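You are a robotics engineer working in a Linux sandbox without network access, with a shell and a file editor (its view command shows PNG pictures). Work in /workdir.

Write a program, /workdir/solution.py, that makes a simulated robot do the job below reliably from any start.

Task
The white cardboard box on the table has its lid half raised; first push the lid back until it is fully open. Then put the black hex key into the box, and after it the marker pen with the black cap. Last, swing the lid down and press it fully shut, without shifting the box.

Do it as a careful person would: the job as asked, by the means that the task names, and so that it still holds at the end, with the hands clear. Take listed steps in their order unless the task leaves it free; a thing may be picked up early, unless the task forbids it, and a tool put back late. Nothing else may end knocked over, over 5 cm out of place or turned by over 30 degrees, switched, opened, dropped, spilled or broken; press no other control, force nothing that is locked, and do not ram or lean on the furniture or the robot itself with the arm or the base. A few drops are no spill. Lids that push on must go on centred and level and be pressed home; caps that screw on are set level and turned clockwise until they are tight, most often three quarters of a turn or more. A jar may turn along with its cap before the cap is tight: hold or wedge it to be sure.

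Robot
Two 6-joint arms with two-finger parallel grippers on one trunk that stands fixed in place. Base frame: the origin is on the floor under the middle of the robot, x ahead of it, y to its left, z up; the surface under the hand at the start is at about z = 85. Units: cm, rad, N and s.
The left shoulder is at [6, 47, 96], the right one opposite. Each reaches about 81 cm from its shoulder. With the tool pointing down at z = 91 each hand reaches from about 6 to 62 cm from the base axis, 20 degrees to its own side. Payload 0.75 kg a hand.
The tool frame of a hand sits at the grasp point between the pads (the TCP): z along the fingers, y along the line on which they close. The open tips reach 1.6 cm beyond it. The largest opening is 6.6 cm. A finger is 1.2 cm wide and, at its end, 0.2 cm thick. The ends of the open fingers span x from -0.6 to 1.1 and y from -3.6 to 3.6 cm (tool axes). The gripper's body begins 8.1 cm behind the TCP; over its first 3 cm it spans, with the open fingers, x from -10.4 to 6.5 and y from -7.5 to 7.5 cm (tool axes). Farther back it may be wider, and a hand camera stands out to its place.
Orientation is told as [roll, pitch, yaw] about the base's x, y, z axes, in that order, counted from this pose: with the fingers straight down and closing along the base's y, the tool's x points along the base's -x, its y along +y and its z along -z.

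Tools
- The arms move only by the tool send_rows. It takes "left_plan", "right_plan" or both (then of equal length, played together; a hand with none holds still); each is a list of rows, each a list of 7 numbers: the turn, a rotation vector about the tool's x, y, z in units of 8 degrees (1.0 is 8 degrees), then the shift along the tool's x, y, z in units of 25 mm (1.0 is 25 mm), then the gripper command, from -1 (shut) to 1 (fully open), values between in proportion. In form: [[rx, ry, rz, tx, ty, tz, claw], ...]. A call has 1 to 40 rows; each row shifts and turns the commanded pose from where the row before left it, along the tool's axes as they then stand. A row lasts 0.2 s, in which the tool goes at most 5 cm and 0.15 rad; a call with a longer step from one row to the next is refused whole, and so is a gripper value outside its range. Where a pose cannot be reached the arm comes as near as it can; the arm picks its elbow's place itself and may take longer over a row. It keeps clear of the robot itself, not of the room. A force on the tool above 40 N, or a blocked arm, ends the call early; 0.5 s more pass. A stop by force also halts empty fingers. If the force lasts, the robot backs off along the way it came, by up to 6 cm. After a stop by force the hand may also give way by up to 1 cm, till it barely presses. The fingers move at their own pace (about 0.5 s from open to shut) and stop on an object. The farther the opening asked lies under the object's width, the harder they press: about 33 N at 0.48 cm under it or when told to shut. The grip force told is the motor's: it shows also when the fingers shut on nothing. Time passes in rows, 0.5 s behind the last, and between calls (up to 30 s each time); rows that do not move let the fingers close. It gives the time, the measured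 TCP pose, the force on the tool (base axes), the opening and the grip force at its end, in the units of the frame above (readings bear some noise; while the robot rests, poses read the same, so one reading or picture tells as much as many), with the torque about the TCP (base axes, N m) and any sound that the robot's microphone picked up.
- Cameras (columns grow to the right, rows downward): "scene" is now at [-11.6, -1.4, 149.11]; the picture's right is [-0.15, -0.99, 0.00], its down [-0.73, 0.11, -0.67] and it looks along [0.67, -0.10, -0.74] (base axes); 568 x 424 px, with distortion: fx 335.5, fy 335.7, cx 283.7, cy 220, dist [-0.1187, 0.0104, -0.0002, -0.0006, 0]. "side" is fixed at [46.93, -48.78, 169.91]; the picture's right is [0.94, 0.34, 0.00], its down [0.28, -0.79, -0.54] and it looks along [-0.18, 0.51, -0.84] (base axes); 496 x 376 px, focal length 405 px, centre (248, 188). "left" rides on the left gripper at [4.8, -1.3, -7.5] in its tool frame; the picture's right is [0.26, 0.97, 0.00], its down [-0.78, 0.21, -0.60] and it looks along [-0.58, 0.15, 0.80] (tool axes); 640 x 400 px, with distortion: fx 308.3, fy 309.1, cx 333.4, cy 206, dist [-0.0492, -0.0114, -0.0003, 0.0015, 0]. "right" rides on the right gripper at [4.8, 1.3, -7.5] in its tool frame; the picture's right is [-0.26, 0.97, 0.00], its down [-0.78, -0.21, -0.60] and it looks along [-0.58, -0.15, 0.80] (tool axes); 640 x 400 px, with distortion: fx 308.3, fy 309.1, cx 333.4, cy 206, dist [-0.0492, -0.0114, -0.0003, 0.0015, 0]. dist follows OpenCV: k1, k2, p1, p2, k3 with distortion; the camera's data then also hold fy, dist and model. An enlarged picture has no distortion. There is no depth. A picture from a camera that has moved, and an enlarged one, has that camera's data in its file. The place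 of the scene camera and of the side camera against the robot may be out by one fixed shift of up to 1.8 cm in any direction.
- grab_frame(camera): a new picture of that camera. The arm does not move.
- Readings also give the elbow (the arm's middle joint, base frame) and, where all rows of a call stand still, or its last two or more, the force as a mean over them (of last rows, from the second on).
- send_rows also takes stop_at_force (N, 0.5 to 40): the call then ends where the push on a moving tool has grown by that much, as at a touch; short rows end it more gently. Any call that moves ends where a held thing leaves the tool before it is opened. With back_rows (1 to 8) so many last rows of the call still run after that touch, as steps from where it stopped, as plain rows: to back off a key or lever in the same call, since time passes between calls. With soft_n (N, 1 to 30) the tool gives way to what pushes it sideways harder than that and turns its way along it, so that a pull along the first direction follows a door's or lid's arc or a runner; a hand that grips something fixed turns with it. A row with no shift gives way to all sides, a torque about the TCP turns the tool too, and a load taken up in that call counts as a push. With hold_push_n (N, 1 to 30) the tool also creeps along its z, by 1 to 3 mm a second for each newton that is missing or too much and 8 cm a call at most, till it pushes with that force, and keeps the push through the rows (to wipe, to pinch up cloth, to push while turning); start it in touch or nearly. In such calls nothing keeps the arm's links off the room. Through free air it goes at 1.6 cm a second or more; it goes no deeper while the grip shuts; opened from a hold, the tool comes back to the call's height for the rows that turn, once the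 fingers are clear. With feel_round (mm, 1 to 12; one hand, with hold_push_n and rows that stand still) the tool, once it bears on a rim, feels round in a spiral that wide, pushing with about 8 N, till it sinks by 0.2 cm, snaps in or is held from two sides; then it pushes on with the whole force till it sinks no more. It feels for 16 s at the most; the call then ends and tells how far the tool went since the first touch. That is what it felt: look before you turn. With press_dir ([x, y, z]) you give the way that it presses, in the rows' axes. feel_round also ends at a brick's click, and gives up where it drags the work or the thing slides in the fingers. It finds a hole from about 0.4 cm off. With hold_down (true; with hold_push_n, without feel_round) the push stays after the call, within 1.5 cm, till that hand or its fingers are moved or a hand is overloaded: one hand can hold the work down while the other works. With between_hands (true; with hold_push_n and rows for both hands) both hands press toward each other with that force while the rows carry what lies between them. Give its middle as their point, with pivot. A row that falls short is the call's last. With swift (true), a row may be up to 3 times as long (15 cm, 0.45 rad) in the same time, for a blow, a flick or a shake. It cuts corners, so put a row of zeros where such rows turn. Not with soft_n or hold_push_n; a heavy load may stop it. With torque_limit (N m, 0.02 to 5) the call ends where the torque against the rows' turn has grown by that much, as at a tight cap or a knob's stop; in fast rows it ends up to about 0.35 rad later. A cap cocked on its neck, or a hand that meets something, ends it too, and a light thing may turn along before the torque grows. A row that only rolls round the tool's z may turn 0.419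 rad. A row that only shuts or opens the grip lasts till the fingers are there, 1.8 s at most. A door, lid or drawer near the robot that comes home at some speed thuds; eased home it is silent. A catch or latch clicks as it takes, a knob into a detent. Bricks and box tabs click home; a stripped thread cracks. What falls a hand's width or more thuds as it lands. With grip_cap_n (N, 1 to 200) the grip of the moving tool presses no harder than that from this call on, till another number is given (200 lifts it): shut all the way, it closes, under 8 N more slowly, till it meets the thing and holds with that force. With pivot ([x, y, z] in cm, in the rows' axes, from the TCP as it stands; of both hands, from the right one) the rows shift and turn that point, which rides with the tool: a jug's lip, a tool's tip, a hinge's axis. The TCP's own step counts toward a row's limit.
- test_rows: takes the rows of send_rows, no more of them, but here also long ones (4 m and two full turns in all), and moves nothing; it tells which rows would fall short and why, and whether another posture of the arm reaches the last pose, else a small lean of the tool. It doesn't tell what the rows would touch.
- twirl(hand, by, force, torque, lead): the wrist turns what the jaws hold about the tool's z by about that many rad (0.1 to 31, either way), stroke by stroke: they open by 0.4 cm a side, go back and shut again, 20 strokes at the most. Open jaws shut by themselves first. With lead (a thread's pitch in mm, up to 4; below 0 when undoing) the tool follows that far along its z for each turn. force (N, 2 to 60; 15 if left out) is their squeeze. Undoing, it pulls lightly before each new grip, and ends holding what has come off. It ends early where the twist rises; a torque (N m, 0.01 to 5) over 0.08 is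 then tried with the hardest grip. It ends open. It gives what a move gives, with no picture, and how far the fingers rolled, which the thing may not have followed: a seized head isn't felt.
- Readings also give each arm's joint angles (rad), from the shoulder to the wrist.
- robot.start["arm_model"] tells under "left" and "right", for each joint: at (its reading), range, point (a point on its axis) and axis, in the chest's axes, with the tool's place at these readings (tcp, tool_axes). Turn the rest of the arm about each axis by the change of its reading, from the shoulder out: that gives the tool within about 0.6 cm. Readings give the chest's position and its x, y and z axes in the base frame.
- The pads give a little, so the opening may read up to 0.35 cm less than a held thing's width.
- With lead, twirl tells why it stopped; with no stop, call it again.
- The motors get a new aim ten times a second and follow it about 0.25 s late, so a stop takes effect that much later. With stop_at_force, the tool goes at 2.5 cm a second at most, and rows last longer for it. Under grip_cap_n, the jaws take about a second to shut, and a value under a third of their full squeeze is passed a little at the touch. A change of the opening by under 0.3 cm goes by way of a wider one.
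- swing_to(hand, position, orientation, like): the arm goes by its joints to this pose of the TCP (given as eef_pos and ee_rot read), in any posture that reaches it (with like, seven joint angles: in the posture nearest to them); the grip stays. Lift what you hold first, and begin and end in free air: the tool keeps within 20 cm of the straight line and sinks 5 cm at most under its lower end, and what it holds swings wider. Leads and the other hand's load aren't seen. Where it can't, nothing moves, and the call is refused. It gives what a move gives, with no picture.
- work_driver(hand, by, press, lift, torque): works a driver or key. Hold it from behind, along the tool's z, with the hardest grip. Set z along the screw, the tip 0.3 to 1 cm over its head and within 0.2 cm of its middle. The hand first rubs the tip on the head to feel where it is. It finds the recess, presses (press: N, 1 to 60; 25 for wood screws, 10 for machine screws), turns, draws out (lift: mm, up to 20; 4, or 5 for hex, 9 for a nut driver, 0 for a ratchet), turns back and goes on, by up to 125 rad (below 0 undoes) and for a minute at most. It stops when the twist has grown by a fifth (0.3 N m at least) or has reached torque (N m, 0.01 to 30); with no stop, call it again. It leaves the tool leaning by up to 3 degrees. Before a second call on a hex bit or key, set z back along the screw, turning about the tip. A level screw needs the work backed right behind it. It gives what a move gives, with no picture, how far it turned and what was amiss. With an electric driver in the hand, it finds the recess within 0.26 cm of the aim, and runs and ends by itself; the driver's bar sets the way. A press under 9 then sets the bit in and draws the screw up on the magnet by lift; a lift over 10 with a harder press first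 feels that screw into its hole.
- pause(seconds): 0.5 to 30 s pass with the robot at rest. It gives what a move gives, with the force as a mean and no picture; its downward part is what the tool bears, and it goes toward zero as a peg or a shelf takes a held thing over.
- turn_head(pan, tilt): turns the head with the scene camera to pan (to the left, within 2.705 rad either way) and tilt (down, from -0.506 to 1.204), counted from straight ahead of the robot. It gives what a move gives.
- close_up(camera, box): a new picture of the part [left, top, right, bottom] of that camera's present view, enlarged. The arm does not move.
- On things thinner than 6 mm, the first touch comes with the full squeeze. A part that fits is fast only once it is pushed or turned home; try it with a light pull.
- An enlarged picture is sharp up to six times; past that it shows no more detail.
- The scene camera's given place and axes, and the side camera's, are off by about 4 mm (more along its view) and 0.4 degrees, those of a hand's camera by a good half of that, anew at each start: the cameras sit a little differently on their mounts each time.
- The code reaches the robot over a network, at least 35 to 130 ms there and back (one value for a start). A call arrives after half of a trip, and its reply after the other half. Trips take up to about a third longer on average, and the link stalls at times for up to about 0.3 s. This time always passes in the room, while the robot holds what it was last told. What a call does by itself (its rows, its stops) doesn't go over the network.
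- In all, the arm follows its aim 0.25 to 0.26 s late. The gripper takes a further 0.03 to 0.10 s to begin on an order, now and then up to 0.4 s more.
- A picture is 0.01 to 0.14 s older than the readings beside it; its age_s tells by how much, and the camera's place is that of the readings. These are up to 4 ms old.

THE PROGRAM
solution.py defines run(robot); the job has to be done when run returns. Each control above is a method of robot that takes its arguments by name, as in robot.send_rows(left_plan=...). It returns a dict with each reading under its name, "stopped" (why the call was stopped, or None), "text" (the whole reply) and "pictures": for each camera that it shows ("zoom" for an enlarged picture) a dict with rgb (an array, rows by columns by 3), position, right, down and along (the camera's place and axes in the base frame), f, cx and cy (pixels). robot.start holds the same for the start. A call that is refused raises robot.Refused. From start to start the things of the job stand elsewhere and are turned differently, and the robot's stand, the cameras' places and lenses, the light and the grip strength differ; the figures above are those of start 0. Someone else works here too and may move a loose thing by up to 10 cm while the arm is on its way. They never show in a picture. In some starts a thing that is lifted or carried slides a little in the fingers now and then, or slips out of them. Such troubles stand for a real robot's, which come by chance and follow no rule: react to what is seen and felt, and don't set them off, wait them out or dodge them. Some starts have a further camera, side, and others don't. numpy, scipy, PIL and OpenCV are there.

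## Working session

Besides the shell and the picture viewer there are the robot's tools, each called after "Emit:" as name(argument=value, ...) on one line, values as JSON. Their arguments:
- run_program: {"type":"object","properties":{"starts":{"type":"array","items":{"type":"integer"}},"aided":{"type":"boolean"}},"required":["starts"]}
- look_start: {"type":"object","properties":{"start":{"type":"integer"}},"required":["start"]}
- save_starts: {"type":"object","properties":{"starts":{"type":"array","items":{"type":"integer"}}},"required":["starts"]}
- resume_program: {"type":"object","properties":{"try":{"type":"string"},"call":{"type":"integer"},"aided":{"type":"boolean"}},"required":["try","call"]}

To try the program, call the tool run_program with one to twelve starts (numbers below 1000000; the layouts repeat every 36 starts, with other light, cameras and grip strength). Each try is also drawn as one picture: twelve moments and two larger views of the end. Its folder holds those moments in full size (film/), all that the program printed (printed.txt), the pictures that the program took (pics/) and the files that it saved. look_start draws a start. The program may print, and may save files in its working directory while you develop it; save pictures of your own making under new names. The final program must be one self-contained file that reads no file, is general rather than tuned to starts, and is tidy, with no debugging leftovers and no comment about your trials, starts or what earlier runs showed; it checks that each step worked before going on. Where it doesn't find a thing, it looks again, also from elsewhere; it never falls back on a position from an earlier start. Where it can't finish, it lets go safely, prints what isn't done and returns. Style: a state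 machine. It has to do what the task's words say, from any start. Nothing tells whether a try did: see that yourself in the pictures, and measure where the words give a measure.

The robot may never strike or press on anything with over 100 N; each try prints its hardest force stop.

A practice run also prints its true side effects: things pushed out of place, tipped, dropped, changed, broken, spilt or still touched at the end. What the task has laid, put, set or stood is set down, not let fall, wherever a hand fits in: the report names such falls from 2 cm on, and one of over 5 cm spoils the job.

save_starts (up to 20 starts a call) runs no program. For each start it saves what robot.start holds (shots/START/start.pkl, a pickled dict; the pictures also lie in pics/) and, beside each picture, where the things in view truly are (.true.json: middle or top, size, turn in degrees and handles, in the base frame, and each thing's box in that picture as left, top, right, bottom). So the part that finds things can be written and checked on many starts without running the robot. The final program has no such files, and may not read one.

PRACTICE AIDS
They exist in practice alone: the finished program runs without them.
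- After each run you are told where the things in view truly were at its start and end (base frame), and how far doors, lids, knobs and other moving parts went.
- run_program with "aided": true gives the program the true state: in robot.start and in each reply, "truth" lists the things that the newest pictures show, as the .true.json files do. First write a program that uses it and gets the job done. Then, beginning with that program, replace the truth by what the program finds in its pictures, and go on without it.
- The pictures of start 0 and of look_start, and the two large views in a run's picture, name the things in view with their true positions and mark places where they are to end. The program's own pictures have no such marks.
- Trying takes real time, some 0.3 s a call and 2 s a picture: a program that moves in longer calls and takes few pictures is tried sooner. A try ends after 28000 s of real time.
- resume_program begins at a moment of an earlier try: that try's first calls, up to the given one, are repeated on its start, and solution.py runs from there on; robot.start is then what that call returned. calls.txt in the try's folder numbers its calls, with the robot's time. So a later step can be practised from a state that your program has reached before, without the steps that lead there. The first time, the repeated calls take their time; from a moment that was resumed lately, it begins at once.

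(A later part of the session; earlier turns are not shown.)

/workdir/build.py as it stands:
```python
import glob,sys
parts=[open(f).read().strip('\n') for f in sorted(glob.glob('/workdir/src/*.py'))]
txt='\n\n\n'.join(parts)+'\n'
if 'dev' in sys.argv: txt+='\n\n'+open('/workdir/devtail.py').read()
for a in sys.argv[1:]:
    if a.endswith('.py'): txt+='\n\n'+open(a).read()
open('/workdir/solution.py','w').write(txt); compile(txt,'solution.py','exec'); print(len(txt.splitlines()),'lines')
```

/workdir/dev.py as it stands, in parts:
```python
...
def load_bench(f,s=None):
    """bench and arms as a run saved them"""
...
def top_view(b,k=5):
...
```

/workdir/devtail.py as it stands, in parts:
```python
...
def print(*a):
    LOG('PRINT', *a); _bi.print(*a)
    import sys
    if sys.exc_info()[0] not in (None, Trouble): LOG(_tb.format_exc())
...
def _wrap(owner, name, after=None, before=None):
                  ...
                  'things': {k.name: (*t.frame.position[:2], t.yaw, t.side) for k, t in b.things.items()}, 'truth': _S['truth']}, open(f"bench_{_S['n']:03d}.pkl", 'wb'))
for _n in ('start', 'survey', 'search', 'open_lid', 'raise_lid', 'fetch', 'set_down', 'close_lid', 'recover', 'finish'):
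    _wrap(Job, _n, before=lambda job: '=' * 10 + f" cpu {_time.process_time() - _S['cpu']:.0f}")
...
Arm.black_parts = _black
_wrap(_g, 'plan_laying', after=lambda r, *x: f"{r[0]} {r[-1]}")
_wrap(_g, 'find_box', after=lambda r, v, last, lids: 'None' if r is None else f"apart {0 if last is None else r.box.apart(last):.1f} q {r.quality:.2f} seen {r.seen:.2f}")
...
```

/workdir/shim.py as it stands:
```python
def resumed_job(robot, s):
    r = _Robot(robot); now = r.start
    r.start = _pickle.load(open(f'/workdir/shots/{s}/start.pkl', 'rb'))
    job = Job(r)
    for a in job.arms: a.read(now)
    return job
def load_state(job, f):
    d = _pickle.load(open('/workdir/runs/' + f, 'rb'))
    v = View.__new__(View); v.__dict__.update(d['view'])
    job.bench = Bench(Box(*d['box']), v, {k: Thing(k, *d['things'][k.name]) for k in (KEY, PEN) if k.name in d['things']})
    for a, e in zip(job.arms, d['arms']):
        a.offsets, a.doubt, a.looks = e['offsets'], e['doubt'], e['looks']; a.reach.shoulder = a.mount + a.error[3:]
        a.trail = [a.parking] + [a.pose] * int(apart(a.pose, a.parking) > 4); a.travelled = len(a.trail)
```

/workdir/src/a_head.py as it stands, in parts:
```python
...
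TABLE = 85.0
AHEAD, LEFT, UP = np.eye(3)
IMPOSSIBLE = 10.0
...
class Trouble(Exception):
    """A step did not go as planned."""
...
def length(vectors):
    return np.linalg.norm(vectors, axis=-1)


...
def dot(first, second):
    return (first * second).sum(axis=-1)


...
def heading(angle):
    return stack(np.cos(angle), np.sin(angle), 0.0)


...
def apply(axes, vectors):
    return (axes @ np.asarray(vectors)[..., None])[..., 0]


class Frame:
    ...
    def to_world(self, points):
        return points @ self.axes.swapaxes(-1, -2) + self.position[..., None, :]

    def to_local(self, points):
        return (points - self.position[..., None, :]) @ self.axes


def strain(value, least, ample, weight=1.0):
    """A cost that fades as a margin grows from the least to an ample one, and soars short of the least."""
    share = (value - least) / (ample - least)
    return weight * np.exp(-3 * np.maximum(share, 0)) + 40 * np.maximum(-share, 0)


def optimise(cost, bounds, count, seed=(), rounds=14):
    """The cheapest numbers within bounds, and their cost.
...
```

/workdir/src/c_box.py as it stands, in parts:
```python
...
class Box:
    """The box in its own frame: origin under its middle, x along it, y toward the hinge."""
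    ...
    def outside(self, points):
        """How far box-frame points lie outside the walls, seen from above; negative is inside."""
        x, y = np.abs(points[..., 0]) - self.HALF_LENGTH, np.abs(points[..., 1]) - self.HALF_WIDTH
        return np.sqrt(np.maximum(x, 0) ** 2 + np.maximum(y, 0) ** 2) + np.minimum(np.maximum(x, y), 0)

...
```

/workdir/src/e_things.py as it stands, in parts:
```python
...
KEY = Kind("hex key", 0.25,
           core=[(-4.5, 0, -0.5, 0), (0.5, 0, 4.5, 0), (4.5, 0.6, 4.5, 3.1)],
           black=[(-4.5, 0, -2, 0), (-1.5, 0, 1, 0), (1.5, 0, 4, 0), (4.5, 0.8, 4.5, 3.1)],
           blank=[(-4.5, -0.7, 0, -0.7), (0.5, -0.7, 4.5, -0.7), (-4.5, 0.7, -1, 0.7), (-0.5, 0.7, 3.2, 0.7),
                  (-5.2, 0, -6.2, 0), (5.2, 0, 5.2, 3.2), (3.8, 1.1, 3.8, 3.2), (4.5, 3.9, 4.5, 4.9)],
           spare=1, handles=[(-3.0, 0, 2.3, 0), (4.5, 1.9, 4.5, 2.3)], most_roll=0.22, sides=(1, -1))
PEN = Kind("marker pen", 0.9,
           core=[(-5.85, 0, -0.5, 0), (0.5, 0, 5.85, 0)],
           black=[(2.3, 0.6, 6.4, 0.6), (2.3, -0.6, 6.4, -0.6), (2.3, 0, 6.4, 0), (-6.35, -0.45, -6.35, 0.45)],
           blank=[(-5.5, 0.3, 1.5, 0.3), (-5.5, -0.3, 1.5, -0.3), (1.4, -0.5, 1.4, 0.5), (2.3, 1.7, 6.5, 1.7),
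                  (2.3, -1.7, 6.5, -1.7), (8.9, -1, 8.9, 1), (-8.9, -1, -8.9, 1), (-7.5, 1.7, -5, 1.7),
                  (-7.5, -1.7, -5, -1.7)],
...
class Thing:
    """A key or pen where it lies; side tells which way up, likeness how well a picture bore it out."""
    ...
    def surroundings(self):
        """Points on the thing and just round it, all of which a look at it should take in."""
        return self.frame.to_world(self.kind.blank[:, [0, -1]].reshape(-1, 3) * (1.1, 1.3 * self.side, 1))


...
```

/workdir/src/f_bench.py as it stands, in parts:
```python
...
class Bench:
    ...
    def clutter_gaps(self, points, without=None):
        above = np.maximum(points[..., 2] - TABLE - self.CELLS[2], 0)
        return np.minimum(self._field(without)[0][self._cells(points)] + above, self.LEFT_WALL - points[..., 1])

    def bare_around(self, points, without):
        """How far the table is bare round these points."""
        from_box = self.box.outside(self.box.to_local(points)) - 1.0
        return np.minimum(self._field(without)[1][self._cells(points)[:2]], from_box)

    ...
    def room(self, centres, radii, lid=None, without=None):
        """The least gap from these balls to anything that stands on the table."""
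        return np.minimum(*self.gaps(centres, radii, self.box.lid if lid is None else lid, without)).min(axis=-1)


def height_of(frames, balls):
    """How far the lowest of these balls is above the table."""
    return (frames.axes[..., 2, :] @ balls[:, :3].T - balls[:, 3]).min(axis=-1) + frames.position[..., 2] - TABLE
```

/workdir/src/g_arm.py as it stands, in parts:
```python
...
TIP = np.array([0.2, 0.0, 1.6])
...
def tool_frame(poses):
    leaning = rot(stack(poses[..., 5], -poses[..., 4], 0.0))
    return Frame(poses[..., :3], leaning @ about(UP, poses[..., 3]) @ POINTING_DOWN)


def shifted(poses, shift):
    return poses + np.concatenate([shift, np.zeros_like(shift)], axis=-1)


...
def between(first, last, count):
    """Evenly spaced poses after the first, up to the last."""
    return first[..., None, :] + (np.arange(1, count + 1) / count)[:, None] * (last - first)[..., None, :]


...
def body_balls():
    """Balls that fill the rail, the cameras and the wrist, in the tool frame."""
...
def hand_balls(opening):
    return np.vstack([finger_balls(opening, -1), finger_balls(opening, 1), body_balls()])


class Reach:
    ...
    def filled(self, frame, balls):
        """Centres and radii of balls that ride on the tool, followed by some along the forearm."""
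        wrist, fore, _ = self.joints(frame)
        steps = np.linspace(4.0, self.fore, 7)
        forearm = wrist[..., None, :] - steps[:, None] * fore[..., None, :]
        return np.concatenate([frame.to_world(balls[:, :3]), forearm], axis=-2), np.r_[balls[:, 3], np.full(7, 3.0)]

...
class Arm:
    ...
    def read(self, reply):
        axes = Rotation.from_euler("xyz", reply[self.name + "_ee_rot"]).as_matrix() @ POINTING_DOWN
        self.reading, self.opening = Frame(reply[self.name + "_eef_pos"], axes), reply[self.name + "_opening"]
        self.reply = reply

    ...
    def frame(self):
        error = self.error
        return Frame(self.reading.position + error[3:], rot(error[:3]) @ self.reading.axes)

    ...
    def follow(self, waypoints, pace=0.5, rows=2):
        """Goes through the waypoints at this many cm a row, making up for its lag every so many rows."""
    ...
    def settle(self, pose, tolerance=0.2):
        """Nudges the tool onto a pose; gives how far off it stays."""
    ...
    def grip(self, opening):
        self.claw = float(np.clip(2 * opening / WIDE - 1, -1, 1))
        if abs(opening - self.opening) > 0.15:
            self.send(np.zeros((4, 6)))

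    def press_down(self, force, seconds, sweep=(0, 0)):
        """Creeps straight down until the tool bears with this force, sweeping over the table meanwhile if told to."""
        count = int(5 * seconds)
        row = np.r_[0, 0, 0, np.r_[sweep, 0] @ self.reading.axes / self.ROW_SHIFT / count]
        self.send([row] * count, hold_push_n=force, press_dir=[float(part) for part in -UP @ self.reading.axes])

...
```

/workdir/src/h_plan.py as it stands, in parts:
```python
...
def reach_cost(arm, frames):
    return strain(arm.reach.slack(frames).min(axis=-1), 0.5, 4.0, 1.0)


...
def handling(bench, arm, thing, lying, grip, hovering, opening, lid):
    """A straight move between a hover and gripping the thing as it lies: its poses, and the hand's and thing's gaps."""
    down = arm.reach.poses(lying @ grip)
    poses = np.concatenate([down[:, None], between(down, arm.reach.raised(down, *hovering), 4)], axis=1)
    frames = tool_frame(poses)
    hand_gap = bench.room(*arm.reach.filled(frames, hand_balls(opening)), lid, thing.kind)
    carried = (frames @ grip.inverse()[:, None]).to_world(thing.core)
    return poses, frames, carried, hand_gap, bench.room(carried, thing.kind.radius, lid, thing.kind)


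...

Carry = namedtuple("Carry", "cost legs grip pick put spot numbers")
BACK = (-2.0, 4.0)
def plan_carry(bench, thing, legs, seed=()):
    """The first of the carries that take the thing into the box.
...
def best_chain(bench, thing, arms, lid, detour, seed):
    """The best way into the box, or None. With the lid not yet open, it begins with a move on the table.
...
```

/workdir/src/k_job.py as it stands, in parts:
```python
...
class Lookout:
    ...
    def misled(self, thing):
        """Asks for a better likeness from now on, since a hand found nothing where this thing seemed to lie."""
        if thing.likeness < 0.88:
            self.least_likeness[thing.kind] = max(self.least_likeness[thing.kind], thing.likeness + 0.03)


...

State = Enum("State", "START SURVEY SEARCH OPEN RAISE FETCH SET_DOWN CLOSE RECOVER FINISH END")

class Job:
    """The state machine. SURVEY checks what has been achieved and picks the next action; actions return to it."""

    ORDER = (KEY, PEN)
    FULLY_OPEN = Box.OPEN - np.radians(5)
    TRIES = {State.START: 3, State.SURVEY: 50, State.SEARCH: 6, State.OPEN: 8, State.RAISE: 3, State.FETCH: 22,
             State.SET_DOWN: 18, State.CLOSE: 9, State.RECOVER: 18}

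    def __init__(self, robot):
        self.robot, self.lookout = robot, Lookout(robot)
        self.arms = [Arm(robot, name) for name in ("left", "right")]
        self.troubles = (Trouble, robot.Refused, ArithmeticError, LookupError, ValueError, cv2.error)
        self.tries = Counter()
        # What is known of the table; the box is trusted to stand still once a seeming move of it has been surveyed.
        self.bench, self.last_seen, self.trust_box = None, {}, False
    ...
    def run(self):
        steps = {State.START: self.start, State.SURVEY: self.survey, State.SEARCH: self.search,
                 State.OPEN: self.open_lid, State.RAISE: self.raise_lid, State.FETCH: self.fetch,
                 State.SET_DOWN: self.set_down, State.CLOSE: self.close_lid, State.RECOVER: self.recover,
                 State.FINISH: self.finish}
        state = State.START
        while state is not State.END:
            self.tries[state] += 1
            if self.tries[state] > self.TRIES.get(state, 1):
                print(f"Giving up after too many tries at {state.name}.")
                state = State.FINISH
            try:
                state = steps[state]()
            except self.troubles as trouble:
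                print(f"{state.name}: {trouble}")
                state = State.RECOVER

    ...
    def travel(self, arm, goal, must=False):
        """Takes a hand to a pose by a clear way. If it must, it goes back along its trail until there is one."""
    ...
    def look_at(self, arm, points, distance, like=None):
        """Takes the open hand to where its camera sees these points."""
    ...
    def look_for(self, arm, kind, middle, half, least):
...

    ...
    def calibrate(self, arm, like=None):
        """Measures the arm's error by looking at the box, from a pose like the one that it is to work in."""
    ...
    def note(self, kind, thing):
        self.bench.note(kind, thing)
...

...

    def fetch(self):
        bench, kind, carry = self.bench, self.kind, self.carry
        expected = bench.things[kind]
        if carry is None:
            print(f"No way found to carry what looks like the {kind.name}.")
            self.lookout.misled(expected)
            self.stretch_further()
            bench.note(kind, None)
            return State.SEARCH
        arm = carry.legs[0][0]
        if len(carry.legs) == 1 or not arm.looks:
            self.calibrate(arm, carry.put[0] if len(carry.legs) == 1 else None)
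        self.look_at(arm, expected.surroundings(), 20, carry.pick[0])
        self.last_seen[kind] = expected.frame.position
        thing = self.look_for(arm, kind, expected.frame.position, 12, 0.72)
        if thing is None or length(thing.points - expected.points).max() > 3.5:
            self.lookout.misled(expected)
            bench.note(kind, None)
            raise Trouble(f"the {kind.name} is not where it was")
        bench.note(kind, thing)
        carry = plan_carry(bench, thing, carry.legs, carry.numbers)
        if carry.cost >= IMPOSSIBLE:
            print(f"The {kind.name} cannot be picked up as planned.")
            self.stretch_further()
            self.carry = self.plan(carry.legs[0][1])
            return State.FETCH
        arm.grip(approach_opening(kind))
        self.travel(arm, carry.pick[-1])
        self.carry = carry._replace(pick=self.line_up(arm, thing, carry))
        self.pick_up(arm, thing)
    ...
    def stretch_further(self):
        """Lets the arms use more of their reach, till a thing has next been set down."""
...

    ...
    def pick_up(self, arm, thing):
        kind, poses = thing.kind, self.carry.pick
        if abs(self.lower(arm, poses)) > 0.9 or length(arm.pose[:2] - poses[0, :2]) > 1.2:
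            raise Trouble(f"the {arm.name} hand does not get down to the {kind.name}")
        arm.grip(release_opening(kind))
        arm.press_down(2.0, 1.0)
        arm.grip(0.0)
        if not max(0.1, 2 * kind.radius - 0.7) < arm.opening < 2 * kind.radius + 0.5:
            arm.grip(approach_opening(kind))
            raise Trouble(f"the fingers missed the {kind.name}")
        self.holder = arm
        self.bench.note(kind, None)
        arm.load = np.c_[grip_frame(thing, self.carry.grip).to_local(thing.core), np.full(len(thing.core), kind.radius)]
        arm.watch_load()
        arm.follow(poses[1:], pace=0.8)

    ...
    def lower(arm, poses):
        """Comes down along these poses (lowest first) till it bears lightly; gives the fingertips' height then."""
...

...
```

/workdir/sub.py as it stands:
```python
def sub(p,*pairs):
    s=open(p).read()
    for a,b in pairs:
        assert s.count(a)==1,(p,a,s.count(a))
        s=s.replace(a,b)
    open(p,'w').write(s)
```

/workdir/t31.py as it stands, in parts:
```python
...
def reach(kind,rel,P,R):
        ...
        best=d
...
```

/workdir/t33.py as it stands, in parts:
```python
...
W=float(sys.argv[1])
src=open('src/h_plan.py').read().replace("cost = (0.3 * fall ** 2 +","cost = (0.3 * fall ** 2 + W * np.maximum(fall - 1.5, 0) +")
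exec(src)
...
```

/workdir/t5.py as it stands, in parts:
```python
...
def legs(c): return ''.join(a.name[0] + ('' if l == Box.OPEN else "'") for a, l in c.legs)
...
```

```bash
cd /workdir; python - <<'E'
from sub import sub
sub('src/h_plan.py',
("""    hand_gap = bench.room(*arm.reach.filled(frames, hand_balls(opening)), lid, thing.kind)
    carried""","""    between_fingers = (0, 0, -2.4, opening / 2)
    hand_gap = bench.room(*arm.reach.filled(frames, np.vstack([hand_balls(opening), between_fingers])), lid, thing.kind)
    carried"""),
("""Carry = namedtuple(""","""Nudge = namedtuple("Nudge", "cost arm down sweep away")


def plan_nudge(bench, arm, thing):
    \"\"\"A sweep of the shut fingertips over the table that pushes a thing out into the open.

    Its poses come in three parts: from the table up at its beginning, along the table, and the hover at its end.
    \"\"\"
    kind, box, balls = thing.kind, bench.box, hand_balls(0.0)
    middle, bearing = thing.points.mean(axis=0), arm.reach.bearing(thing.frame.position)

    def rate(numbers):
        direction, aside, distance = numbers.T[:3]
        ahead, across = heading(direction)[:, None], heading(direction + np.pi / 2)[:, None]
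        along, beside = dot(thing.points - middle, ahead), dot(thing.points - middle, across) - aside[:, None]
        touch = np.where(np.abs(beside) < kind.radius + 0.6, along, 0.0).min(axis=1) - kind.radius
        run = np.linspace(-1.8, distance, 8).T[..., None]
        tips = middle + aside[:, None, None] * across + (touch[:, None, None] + run) * ahead + (0.3 - kind.radius) * UP
        turned = np.c_[np.zeros((len(numbers), 3)), numbers[:, 3:]][:, None]
        axes = tool_frame(turned).axes
        sweep = shifted(turned, tips - apply(axes, TIP))
        hovers = shifted(sweep[:, [0, -1]], -4.5 * axes[..., 2])
        poses = np.concatenate([between(hovers[:, 0], sweep[:, 0], 4), sweep[:, 1:], hovers[:, 1:]], axis=1)
        frames = tool_frame(np.concatenate([hovers[:, :1], poses], axis=1))
        gap = bench.room(*arm.reach.filled(frames, balls), without=kind).min(axis=1)
        pushed = thing.points + (np.maximum(run, 0) * ahead)[:, :, None]
        free = np.minimum(np.minimum(box.outside(box.to_local(pushed)), bench.clutter_gaps(pushed, kind)), 2).min(axis=2)
        cost = (strain(gap, 0.2, 1.5) + reach_cost(arm, frames) + strain(height_of(frames[:, 4], body_balls()), 1.5, 4)
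                + 20 * (free[:, 0] - free.min(axis=1)) + 0.3 * np.abs(aside) + 0.03 * distance
                + strain(np.minimum(beside.max(axis=1), -beside.min(axis=1)) + kind.radius, 0.0, 2.0, 1.5)
                + strain(bench.bare_around(pushed[:, -1].mean(axis=1), kind), 0.5, 7.0, 3.0)
                + strain(-length(pushed[:, -1] - arm.mount).max(axis=1), -76, -60) + 0.5 * length(numbers[:, 4:]) ** 2)
        return cost, frames

    bounds = [(-np.pi, np.pi), (-3, 3), (3, 16), (bearing - 2.8, bearing + 2.8), (-0.8, 0.8), (-0.8, 0.8)]
    numbers, cost = optimise(lambda pool: rate(pool)[0], bounds, 3200)
    poses = arm.reach.poses(rate(numbers[None])[1][0])
    return Nudge(cost, arm, poses[4::-1], poses[5:-1], poses[-1:])


Carry = namedtuple("""))
sub('src/k_job.py',
('"START SURVEY SEARCH OPEN RAISE FETCH SET_DOWN','"START SURVEY SEARCH OPEN RAISE NUDGE FETCH SET_DOWN'),
("""State.RAISE: 3, State.FETCH: 22,
             State.SET_DOWN: 18,""","""State.RAISE: 3, State.NUDGE: 9,
             State.FETCH: 26, State.SET_DOWN: 18,"""),
("""State.RAISE: self.raise_lid, State.FETCH: self.fetch,
                 State.SET_DOWN: self.set_down, State.CLOSE: self.close_lid, State.RECOVER: self.recover,
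                 State.FINISH: self.finish}""","""State.RAISE: self.raise_lid, State.NUDGE: self.nudge,
                 State.FETCH: self.fetch, State.SET_DOWN: self.set_down, State.CLOSE: self.close_lid,
                 State.RECOVER: self.recover, State.FINISH: self.finish}"""),
("""    def fetch(self):
        bench, kind, carry = self.bench, self.kind, self.carry
        expected = bench.things[kind]
        if carry is None:
            print(f"No way found to carry what looks like the {kind.name}.")
            self.lookout.misled(expected)
            self.stretch_further()
            bench.note(kind, None)
            return State.SEARCH
        arm = carry.legs[0][0]
        if len(carry.legs) == 1 or not arm.looks:
            self.calibrate(arm, carry.put[0] if len(carry.legs) == 1 else None)
        self.look_at(arm, expected.surroundings(), 20, carry.pick[0])
        self.last_seen[kind] = expected.frame.position
        thing = self.look_for(arm, kind, expected.frame.position, 12, 0.72)
        if thing is None or length(thing.points - expected.points).max() > 3.5:
            self.lookout.misled(expected)
            bench.note(kind, None)
            raise Trouble(f"the {kind.name} is not where it was")
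        bench.note(kind, thing)
        carry = plan_carry(bench, thing, carry.legs, carry.numbers)
""","""    def inspect(self, arm, like):
        \"\"\"The present thing as this hand's camera shows it from close by, from a pose not unlike a given one.\"\"\"
        kind, expected = self.kind, self.bench.things[self.kind]
        self.look_at(arm, expected.surroundings(), 20, like)
        self.last_seen[kind] = expected.frame.position
        thing = self.look_for(arm, kind, expected.frame.position, 12, 0.72)
        if thing is None or length(thing.points - expected.points).max() > 3.5:
            self.lookout.misled(expected)
            self.bench.note(kind, None)
            raise Trouble(f"the {kind.name} is not where it was")
        self.bench.note(kind, thing)
        return thing

    def nudge(self):
        \"\"\"Pushes a thing that the fingers cannot get round, as at the box's wall, out into the open.\"\"\"
        bench, kind, expected = self.bench, self.kind, self.bench.things[self.kind]
        nudge = min((plan_nudge(bench, arm, expected) for arm in self.arms), key=lambda nudge: nudge.cost)
        arm = nudge.arm
        if nudge.cost < IMPOSSIBLE:
            self.calibrate(arm, nudge.down[0])
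            nudge = plan_nudge(bench, arm, self.inspect(arm, nudge.down[0]))
        if nudge.cost >= IMPOSSIBLE:
            print(f"No way found to move what looks like the {kind.name}.")
            self.lookout.misled(expected)
            self.stretch_further()
            bench.note(kind, None)
            return State.SEARCH
        arm.grip(0.0)
        self.travel(arm, nudge.down[-1])
        arm.settle(nudge.down[-1], 0.3)
        bench.note(kind, None)
        if abs(self.lower(arm, nudge.down)) > 0.9:
            raise Trouble(f"the {arm.name} hand does not get down beside the {kind.name}")
        for pose in nudge.sweep:
            arm.press_down(1.0, 1.2, pose[:2] - arm.pose[:2])
        arm.follow(nudge.away)
        self.last_seen[kind] = np.r_[arm.pose[:2], TABLE]
        return State.SURVEY

    def fetch(self):
        kind, carry = self.kind, self.carry
        if carry is None:
            return State.NUDGE
        arm = carry.legs[0][0]
        if len(carry.legs) == 1 or not arm.looks:
            self.calibrate(arm, carry.put[0] if len(carry.legs) == 1 else None)
        thing = self.inspect(arm, carry.pick[0])
        carry = plan_carry(self.bench, thing, carry.legs, carry.numbers)
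"""),
("if not max(0.1, 2 * kind.radius - 0.7) < arm.opening < 2 * kind.radius + 0.5:","if not 1.25 * kind.radius < arm.opening < 2 * kind.radius + 0.5:"))
sub('devtail.py',("'raise_lid', 'fetch',","'raise_lid', 'nudge', 'fetch',"),
("_wrap(_g, 'plan_laying',","_wrap(_g, 'plan_nudge', after=lambda r, *x: f'{r.arm.name} cost {r.cost:.2f} {r.down[0]} {r.sweep[-1][:2]}')\n_wrap(_g, 'plan_laying',"))
E
awk 'length>120' src/*.py
cat > t34.py <<'E'
import sys
exec(open('dev.py').read())
def show(b,t,n,arms):
    im=top_view(b,12); k=12
    px=lambda p:(int((b.CELLS[1]-.5-(p[1]-b.CORNER[1]))*k),int((b.CELLS[0]-.5-(p[0]-b.CORNER[0]))*k))
    if n is not None:
        fr=tool_frame(np.vstack([n.down[:1],n.sweep])); tips=fr.to_world(TIP[None])[:,0]
        cv2.arrowedLine(im,px(tips[0]),px(tips[-1]),(0,0,255) if n.cost<10 else (0,200,255),2)
        cv2.line(im,px(tips[0]),px(fr[0].to_world(np.array([[0,0,-8.]]))[0]),(0,150,0),2)
    c=px(b.box.origin); im=np.pad(im,((300,300),(300,300),(0,0)))[c[1]+20:c[1]+580,c[0]+20:c[0]+580]
    return cv2.resize(im,None,fx=.6,fy=.6,interpolation=cv2.INTER_AREA)
ims=[]
b,arms=load_bench('runs/042_start306/bench_231.pkl'); t=b.things[KEY]
c=best_chain(b,t,arms,Box.OPEN,0.8,()); print('306',c and c.cost)
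n=min((plan_nudge(b,a,t) for a in arms),key=lambda n:n.cost); print(n.cost,n.arm.name,n.down[0]); ims.append(show(b,t,n,arms))
rng=np.random.default_rng(int(sys.argv[1]))
fs=sorted(glob.glob('runs/042_start3*/bench_*.pkl'))
while len(ims)<12:
    f=fs[rng.integers(len(fs))]; b,arms=load_bench(f)
    if b.box.lid<2.5: continue
    kind=(KEY,PEN)[rng.integers(2)]; box=b.box
    # against a wall that faces the right arm
    w=rng.integers(4); nrm=[(1,0),(-1,0),(0,-1),(0,1)][w]; N=box.axes@np.r_[nrm,0]
    if N[1]>0.3 or w==3: continue
    yaw=np.arctan2(N[1],N[0])+np.pi/2+np.pi*rng.integers(2)+rng.normal()*0.1; side=kind.sides[rng.integers(len(kind.sides))]
    p=box.origin+np.cross(UP,N)*rng.uniform(-4,4)
    for d in np.arange(5,20,.1):
        t=Thing(kind,*(p+d*N)[:2],yaw,side)
        if box.outside(box.to_local(t.points)).min()>kind.radius: break
    if t.points[:,0].min()<b.front: continue
    b.note(kind,t); t0=time.time()
    n=min((plan_nudge(b,a,t) for a in arms),key=lambda n:n.cost); t1=time.time()
    c=best_chain(b,t,arms,Box.OPEN,0.8,())
    print(len(ims),f[9:],kind.name,'carry',c and round(c.cost,1),'nudge',round(n.cost,1),n.arm.name,n.down[0],f'{t1-t0:.1f}s',flush=True); ims.append(show(b,t,n,arms))
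cv2.imwrite(f'v/nudge{sys.argv[1]}.png',np.vstack([np.hstack(ims[i:i+4]) for i in range(0,12,4)]))
E
(python t34.py 1 > o1.txt 2>&1 &  python t34.py 2 > o2.txt 2>&1; wait); cat o1.txt o2.txt
```

```text
        free = np.minimum(np.minimum(box.outside(box.to_local(pushed)), bench.clutter_gaps(pushed, kind)), 2).min(axis=2)
306 None
2.3004354569981764 right [ 53.84 -12.06  86.83  -0.07   0.35   0.23]
1 start308/bench_359.pkl marker pen carry None nudge 1.8 right [34.31  8.92 86.68  1.58  0.52  0.28] 3.3s
2 start303/bench_113.pkl hex key carry 2.9 nudge 0.6 right [41.6   1.12 86.76  2.39  0.3   0.29] 4.6s
3 start306/bench_100.pkl marker pen carry None nudge 2.0 left [ 36.97 -10.01  86.66  -1.2    0.57  -0.35] 4.0s
4 start309/bench_115.pkl hex key carry None nudge 2.5 right [52.94  1.98 86.56  0.27  0.23  0.7 ] 5.3s
5 start306/bench_174.pkl marker pen carry None nudge 1.0 right [37.69  4.12 86.73  1.37  0.49  0.25] 5.2s
6 start306/bench_174.pkl hex key carry None nudge 15.4 right [ 48.86 -13.61  86.83   0.44   0.15   0.37] 5.8s
7 start307/bench_101.pkl marker pen carry None nudge 21.8 right [61.22 -8.56 86.51  1.83  0.58  0.5 ] 5.7s
8 start307/bench_276.pkl marker pen carry None nudge 4.0 right [37.61  5.46 86.65  3.42  0.34  0.32] 3.6s
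9 start302/bench_108.pkl hex key carry None nudge 14.3 left [56.48 15.73 86.88 -0.78  0.22  0.06] 5.1s
10 start310/bench_188.pkl hex key carry 3.9 nudge 0.6 right [ 52.54 -11.82  86.8    1.96   0.14   0.44] 3.7s
11 start309/bench_265.pkl hex key carry None nudge 2.9 right [53.76  3.03 86.53  1.96  0.26  0.74] 4.8s
306 None
2.3004354569981764 right [ 53.84 -12.06  86.83  -0.07   0.35   0.23]
1 start310/bench_188.pkl hex key carry 5.0 nudge 2.1 right [55.76 -9.55 86.65  2.01  0.33  0.55] 3.4s
2 start308/bench_481.pkl marker pen carry None nudge 11.5 left [52.88 15.24 86.7  -0.69  0.1  -0.59] 4.7s
3 start302/bench_358.pkl hex key carry 3.6 nudge 1.1 right [36.79  5.24 86.79  2.48  0.19  0.34] 3.3s
4 start304/bench_115.pkl hex key carry 2.1 nudge 1.6 right [ 50.37 -13.45  86.85   2.04   0.15   0.31] 6.6s
5 start306/bench_231.pkl marker pen carry None nudge 2.8 right [40.28 -9.15 86.7   3.05  0.21  0.41] 5.4s
6 start306/bench_231.pkl hex key carry 2.3 nudge 1.5 right [ 47.69 -11.15  86.86   1.45   0.07   0.37] 5.7s
7 start306/bench_194.pkl marker pen carry None nudge 41.6 right [55.91 -6.66 86.65  0.24  0.51  0.46] 5.8s
8 start304/bench_454.pkl marker pen carry 2.1 nudge 1.3 right [36.48 -5.33 86.73  2.04  0.42  0.13] 5.6s
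9 start309/bench_403.pkl marker pen carry None nudge 1.2 right [29.79  8.5  86.82  0.3   0.32  0.31] 4.0s
10 start303/bench_424.pkl hex key carry 4.2 nudge 0.6 right [43.1  -1.11 86.77 -0.74  0.26  0.3 ] 5.0s
11 start307/bench_101.pkl hex key carry 3.8 nudge 2.3 right [54.09 -5.72 86.75  0.19  0.22  0.47] 5.0s
```

```bash
cd /workdir; python -c "
import cv2,numpy as np
cv2.imwrite('v/nudge.png',np.vstack([cv2.imread('v/nudge1.png'),cv2.imread('v/nudge2.png')[:672]]))"
```

```text
(no output)
```

View /workdir/v/nudge.png

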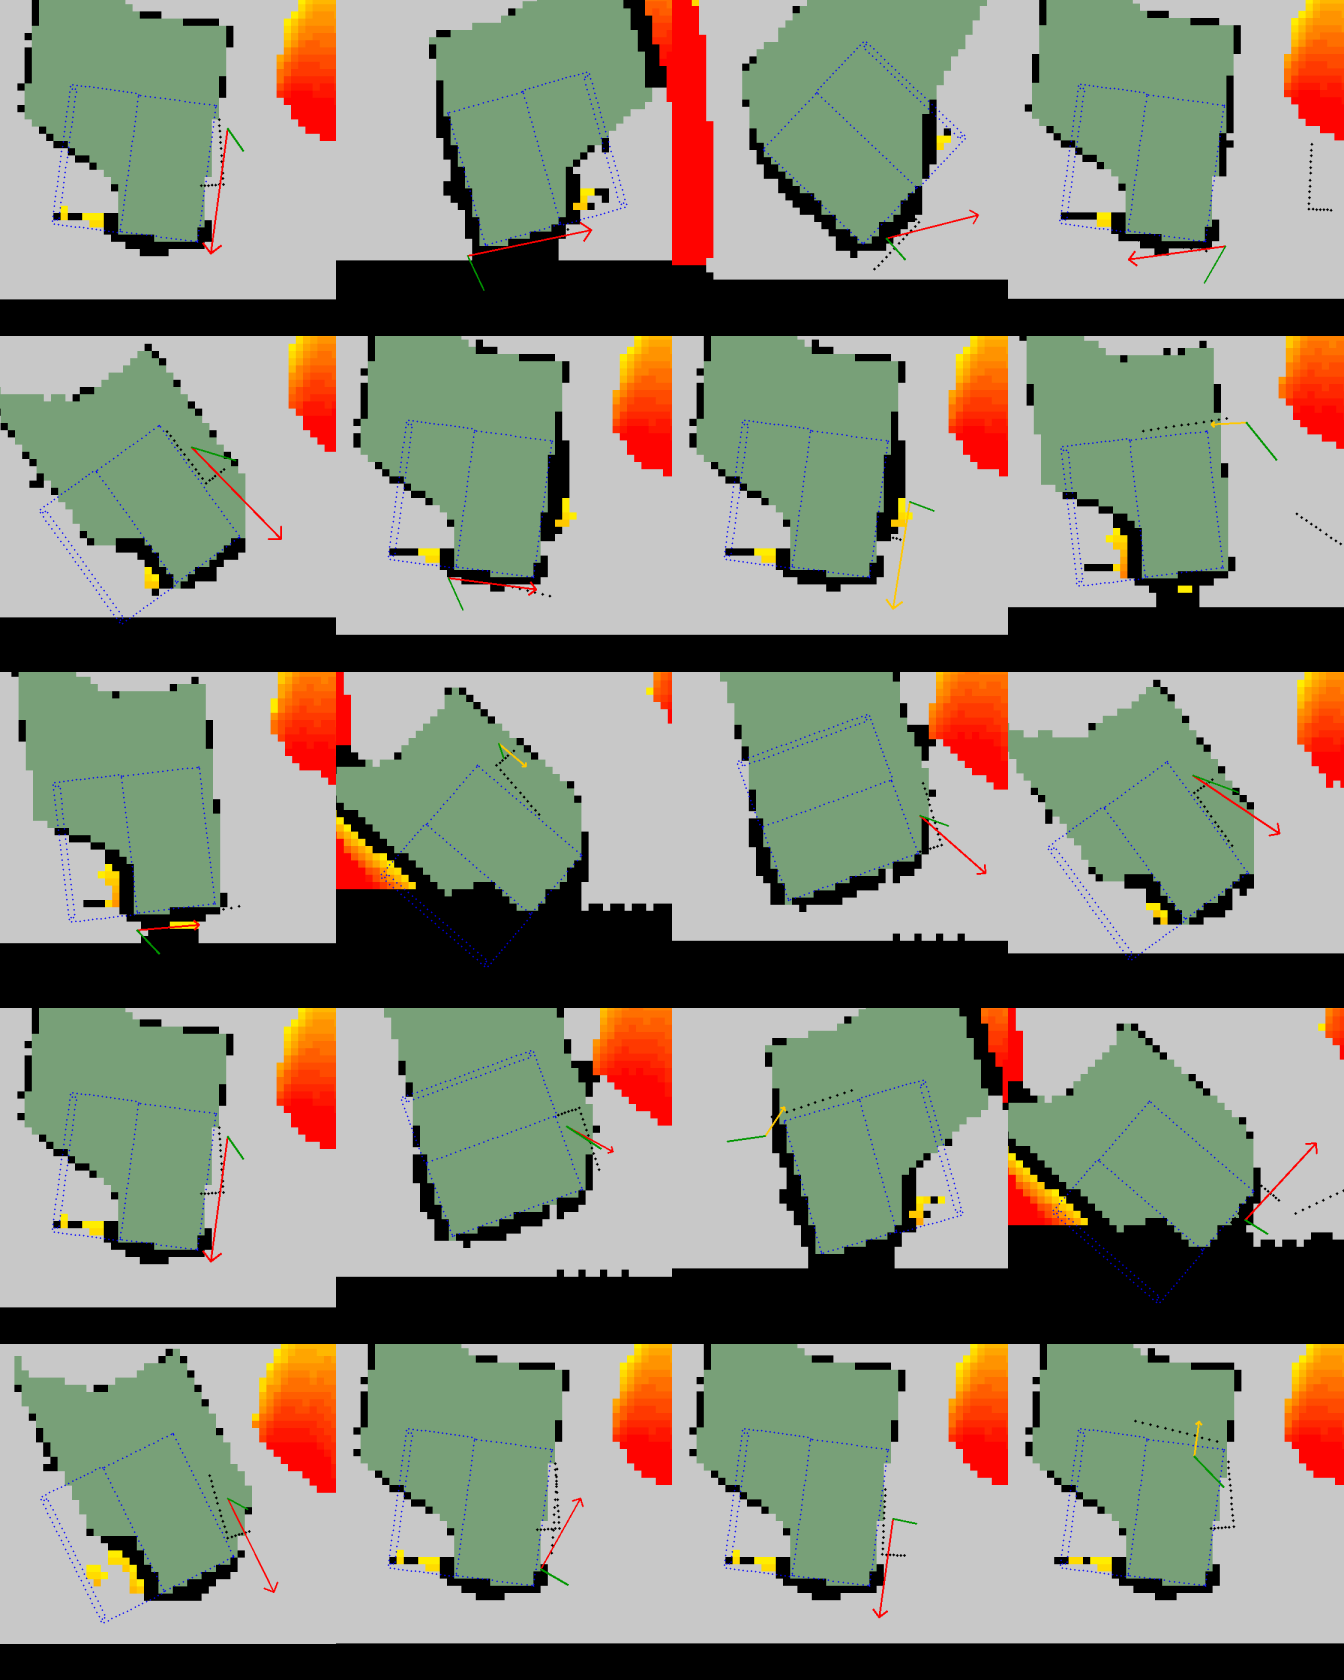

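```bash
cd /workdir; python - <<'E'
s=open('src/h_plan.py').read()
a=s.index("    def rate(numbers):\n        direction, aside"); b=s.index("    bounds = [(-np.pi, np.pi), (-3, 3)")
s=s[:a]+'''    def rate(numbers):
        direction, aside, distance = numbers.T[:3]
        ahead, across = heading(direction)[:, None], heading(direction + np.pi / 2)[:, None]
        on_line = middle + aside[:, None, None] * across
        along, beside = dot(thing.points - on_line, ahead), dot(thing.points - on_line, across)
        # Were the fingers to meet the thing much later for being a little off their line, they would glance off it.
        met = [np.where(np.abs(beside - off) < kind.radius + 0.5, along, 20).min(axis=1) for off in (-0.5, 0, 0.5)]
        first = np.min(met, axis=0).clip(max=6)
        run = np.linspace(-1.8, distance, 8).T[..., None]
        tips = on_line + (first[:, None, None] - kind.radius + run) * ahead + (0.3 - kind.radius) * UP
        turned = np.c_[np.zeros((len(numbers), 3)), numbers[:, 3:]][:, None]
        axes = tool_frame(turned).axes
        sweep = shifted(turned, tips - apply(axes, TIP))
        hovers = shifted(sweep[:, [0, -1]], -4.5 * axes[..., 2])
        descent = between(hovers[:, 0], sweep[:, 0], 4)
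        frames = tool_frame(np.concatenate([hovers[:, :1], descent, sweep[:, 1:], hovers[:, 1:]], axis=1))
        pushed = thing.points + (np.maximum(run, 0) * ahead)[:, :, None]
        free = np.minimum(box.outside(box.to_local(pushed)), bench.clutter_gaps(pushed, kind)).min(axis=2).clip(max=2)
        for_hand = (strain(bench.room(*arm.reach.filled(frames, balls), without=kind).min(axis=1), 0.2, 1.5)
                    + strain(height_of(frames[:, 4], body_balls()), 1.5, 4.0) + reach_cost(arm, frames)
                    + 0.5 * length(numbers[:, 4:]) ** 2)
        for_push = (strain(first - np.max(met, axis=0), -2.0, 0.0, 2.0) + 20 * (free[:, 0] - free.min(axis=1))
                    + 0.3 * np.abs(aside) + 0.03 * distance)
        for_end = (strain(bench.bare_around(pushed[:, -1].mean(axis=1), kind), 0.5, 7.0, 3.0)
                   + strain(-length(pushed[:, -1] - arm.mount).max(axis=1), -76, -60))
        return for_hand + for_push + for_end, frames

'''+s[b:]
open('src/h_plan.py','w').write(s)
E
awk 'length>120' src/*.py; cat shim.py; sed -i 's/    c=best_chain(b,t,arms,Box.OPEN,0.8,())$/    c=None/' t34.py
(python t34.py 1 > o1.txt 2>&1 &  python t34.py 2 > o2.txt 2>&1; wait); cat o1.txt o2.txt | cut -c1-130; python -c "
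import cv2,numpy as np
cv2.imwrite('v/nudge.png',cv2.resize(np.vstack([cv2.imread('v/nudge1.png'),cv2.imread('v/nudge2.png')[:672]]),None,fx=.8,fy=.8,interpolation=cv2.INTER_AREA))"; grep -n "" runs/042_start306/calls.txt | sed -n '168,176p' | cut -c1-150
```

```text
def resumed_job(robot, s):
    r = _Robot(robot); now = r.start
    r.start = _pickle.load(open(f'/workdir/shots/{s}/start.pkl', 'rb'))
    job = Job(r)
    for a in job.arms: a.read(now)
    return job
def load_state(job, f):
    d = _pickle.load(open('/workdir/runs/' + f, 'rb'))
    v = View.__new__(View); v.__dict__.update(d['view'])
    job.bench = Bench(Box(*d['box']), v, {k: Thing(k, *d['things'][k.name]) for k in (KEY, PEN) if k.name in d['things']})
    for a, e in zip(job.arms, d['arms']):
        a.offsets, a.doubt, a.looks = e['offsets'], e['doubt'], e['looks']; a.reach.shoulder = a.mount + a.error[3:]
        a.trail = [a.parking] + [a.pose] * int(apart(a.pose, a.parking) > 4); a.travelled = len(a.trail)
306 None
1.8325649510666537 right [ 48.24 -10.38  86.75   2.99   0.01   0.45]
1 start308/bench_359.pkl marker pen carry None nudge 1.7 right [33.85  8.7  86.76  0.77  0.47  0.3 ] 5.9s
2 start303/bench_113.pkl hex key carry None nudge 1.0 right [42.33  0.74 86.76 -0.73  0.43  0.2 ] 4.8s
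3 start306/bench_100.pkl marker pen carry None nudge 1.3 right [38.35  6.26 86.69  1.34  0.53  0.3 ] 3.2s
4 start309/bench_115.pkl hex key carry None nudge 11.6 right [46.63 -2.   86.65  2.29  0.18  0.61] 3.5s
5 start306/bench_174.pkl marker pen carry None nudge 1.0 right [37.9   3.85 86.77 -0.19  0.43  0.28] 3.8s
6 start306/bench_174.pkl hex key carry None nudge 19.6 right [ 54.7  -11.01  86.82   1.48   0.26   0.36] 5.9s
7 start307/bench_101.pkl marker pen carry None nudge 21.9 right [61.17 -8.48 86.5   1.83  0.59  0.5 ] 5.6s
8 start307/bench_276.pkl marker pen carry None nudge 2.7 left [38.63  6.16 86.76 -1.85  0.4  -0.16] 6.9s
9 start302/bench_108.pkl hex key carry None nudge 14.9 left [56.57 15.93 86.9  -0.62  0.2   0.02] 6.4s
10 start310/bench_188.pkl hex key carry None nudge 0.8 right [ 51.81 -11.77  86.8    1.96   0.12   0.45] 4.7s
11 start309/bench_265.pkl hex key carry None nudge 2.8 right [54.21  2.84 86.55  0.2   0.27  0.69] 6.5s
306 None
1.8325649510666537 right [ 48.24 -10.38  86.75   2.99   0.01   0.45]
1 start310/bench_188.pkl hex key carry None nudge 1.6 right [ 54.24 -10.73  86.7    2.03   0.27   0.52] 6.2s
2 start308/bench_481.pkl marker pen carry None nudge 11.0 left [54.84 16.96 86.77 -0.84  0.12 -0.52] 4.7s
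3 start302/bench_358.pkl hex key carry None nudge 1.1 right [38.86  3.24 86.79  2.39  0.25  0.28] 3.5s
4 start304/bench_115.pkl hex key carry None nudge 1.4 right [ 47.86 -15.34  86.87   2.02   0.08   0.31] 3.9s
5 start306/bench_231.pkl marker pen carry None nudge 2.7 right [40.28 -9.16 86.71  3.04  0.21  0.4 ] 4.0s
6 start306/bench_231.pkl hex key carry None nudge 1.5 right [ 44.72 -11.36  86.75  -1.7    0.06   0.32] 5.4s
7 start306/bench_194.pkl marker pen carry None nudge 41.3 right [55.8  -6.23 86.4   3.15  0.49  0.55] 5.6s
8 start304/bench_454.pkl marker pen carry None nudge 1.4 right [35.94 -5.47 86.74  1.86  0.43  0.11] 5.6s
9 start309/bench_403.pkl marker pen carry None nudge 1.1 right [29.66  8.31 86.83  0.44  0.24  0.35] 6.3s
10 start303/bench_424.pkl hex key carry None nudge 0.9 right [43.68 -1.36 86.75 -0.75  0.27  0.32] 4.3s
11 start307/bench_101.pkl hex key carry None nudge 2.1 right [51.13 -7.08 86.82  1.75  0.2   0.38] 6.0s
168:168 233.2 s send_rows
169:169 234.0 s send_rows
170:170 234.0 s grab_frame
171:171 236.4 s close_up
172:172 237.8 s close_up
173:173 238.8 s close_up
174:174 239.6 s close_up
175:175 242.3 s send_rows
176:176 243.9 s send_rows
```

View /workdir/v/nudge.png

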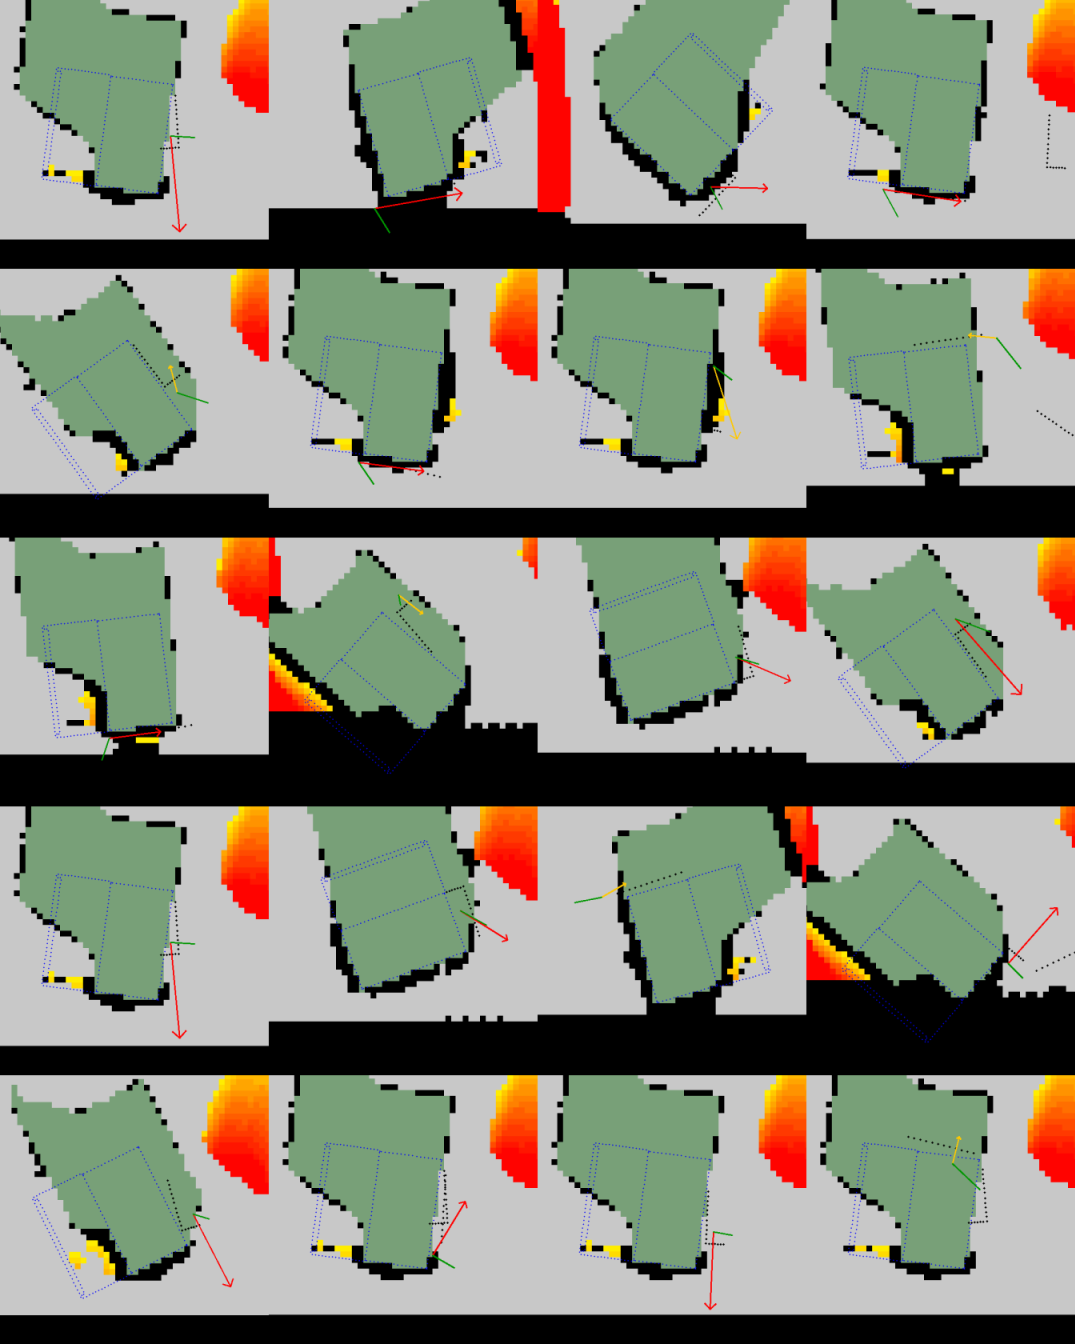

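```bash
cd /workdir; ls shots | tr '\n' ' ' | cut -c1-300; cat > x9.py <<'E'
def run(robot):
    job = resumed_job(robot, 306 % 36)
    load_state(job, '042_start306/bench_174.pkl')
    job.opened = True; job.last_seen[KEY] = np.array([47., -16, TABLE]); job.start = lambda: State.SURVEY
    old = job.next_action
    job.next_action = lambda: State.FINISH if KEY in job.stowed else old()
    job.run()
E
python build.py dev shim.py x9.py
```

```text
0 1 10 11 111 116 12 123 124 126 129 13 133 135 139 14 140 147 15 152 159 16 160 162 165 169 17 171 176 18 188 19 195 2 20 207 21 22 224 23 231 24 243 25 26 260 267 27 28 29 3 30 31 32 33 34 35 36 37 38 39 4 44 47 48 5 51 53 55 6 69 7 70 8 80 83 84 87 9 99 
2166 lines
```

Emit:
resume_program(try="042_start306", call=169, aided=true)

```text
start 306: the program ran to its end; ended at 575 s after 216 calls; force stops 0; side effects: none; picture: runs/043_start306/film.png
truly, at the start (base frame, cm): box lid middle [48.8, 2.1, 99.7], turned to 74.9 degrees (shut 0.0, open 150.0); hex key middle [47.1, -21.9, 85.2], turned 178.0 degrees; toy box middle [48.3, -1.8, 89.3], turned -8.0 degrees; marker pen middle [39.6, -38.6, 85.9], turned -128.0 degrees; car roof middle [40.4, 44.9, 93.3], turned -91.0 degrees; roof screw middle [41.0, 44.9, 93.5], turned -91.0 degrees; bonnet screw middle [35.7, 45.0, 90.7], turned -91.0 degrees; toy car middle [39.1, 44.9, 90.4], turned -91.0 degrees; front left wheel middle [34.4, 41.3, 87.8], turned to 0.1 degrees (shut 0.0, open 360.0); car roof middle [43.2, 31.1, 93.3], turned -90.0 degrees; rear left wheel middle [44.3, 41.2, 89.4], turned to 0.1 degrees (shut 0.0, open 360.0); bonnet screw middle [38.5, 31.2, 90.7], turned -90.0 degrees; front right wheel middle [37.3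, 34.9, 87.8], turned to 0.1 degrees (shut 0.0, open 360.0); car roof middle [56.5, 44.7, 95.9], turned -91.0 degrees; toy car middle [41.9, 31.1, 90.4], turned -90.0 degrees; front left wheel middle [50.6, 41.1, 90.5], turned to 0.3 degrees (shut 0.0, open 360.0)
truly, at the end (base frame, cm): box lid middle [49.8, 9.1, 96.9], turned to 150.0 degrees (shut 0.0, open 150.0); hex key middle [46.6, 1.0, 85.6], turned -165.0 degrees; toy box middle [48.3, -1.7, 89.3], turned -8.0 degrees; marker pen middle [39.6, -38.6, 85.9], turned -128.0 degrees; car roof middle [40.4, 44.9, 93.3], turned -91.0 degrees; roof screw middle [41.0, 44.9, 93.5], turned -91.0 degrees; bonnet screw middle [35.7, 45.0, 90.7], turned -91.0 degrees; toy car middle [39.1, 44.9, 90.4], turned -91.0 degrees; front left wheel middle [34.4, 41.3, 87.8], turned to 0.1 degrees (shut 0.0, open 360.0); car roof middle [43.2, 31.1, 93.3], turned -90.0 degrees; bonnet screw middle [38.5, 31.2, 90.7], turned -90.0 degrees; rear left wheel middle [44.3, 41.2, 89.4], turned to 0.1 degrees (shut 0.0, open 360.0); front right wheel middle [37.3, 34.9, 87.8], turned to 0.1 degrees (shut 0.0, open 360.0); toy car middle [41.9, 31.1, 90.4], turned -90.0 degrees; front left wheel middle [50.6, 41.1, 90.5], turned to 0.3 degrees (shut 0.0, open 360.0); car roof middle [56.5, 44.7, 95.9], turned -91.0 degrees
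truly, parts that move: box lid turns from 0 (shut) to 150 (open) degrees: 74.9 at the start, 74.9 to 150 on the way, 150 at the end; front left wheel turns from 0 (shut) to 360 (open) degrees: 0.1 at the start, 0.1 to 0.1 on the way, 0.1 at the end; rear left wheel turns from 0 (shut) to 360 (open) degrees: 0.1 at the start, 0.1 to 0.1 on the way, 0.1 at the end; front right wheel turns from 0 (shut) to 360 (open) degrees: 0.1 at the start, 0 to 0.1 on the way, 0.1 at the end; front left wheel turns from 0 (shut) to 360 (open) degrees: 0.3 at the start, 0.3 to 0.3 on the way, 0.3 at the end; front right wheel turns from 0 (shut) to 360 (open) degrees: 0.1 at the start, 0.1 to 0.1 on the way, 0.1 at the end; front right wheel turns from 0 (shut) to 360 (open) degrees: 0 at the start, 0 to 0 on the way, 0 at the end; front left wheel turns from 0 (shut) to 360 (open) degrees: 0.1 at the start, 0.1 to 0.1 on the way, 0.1 at the end
The hex key lies in the box.
Not done: putting the marker pen into the box, pressing the lid shut.
```

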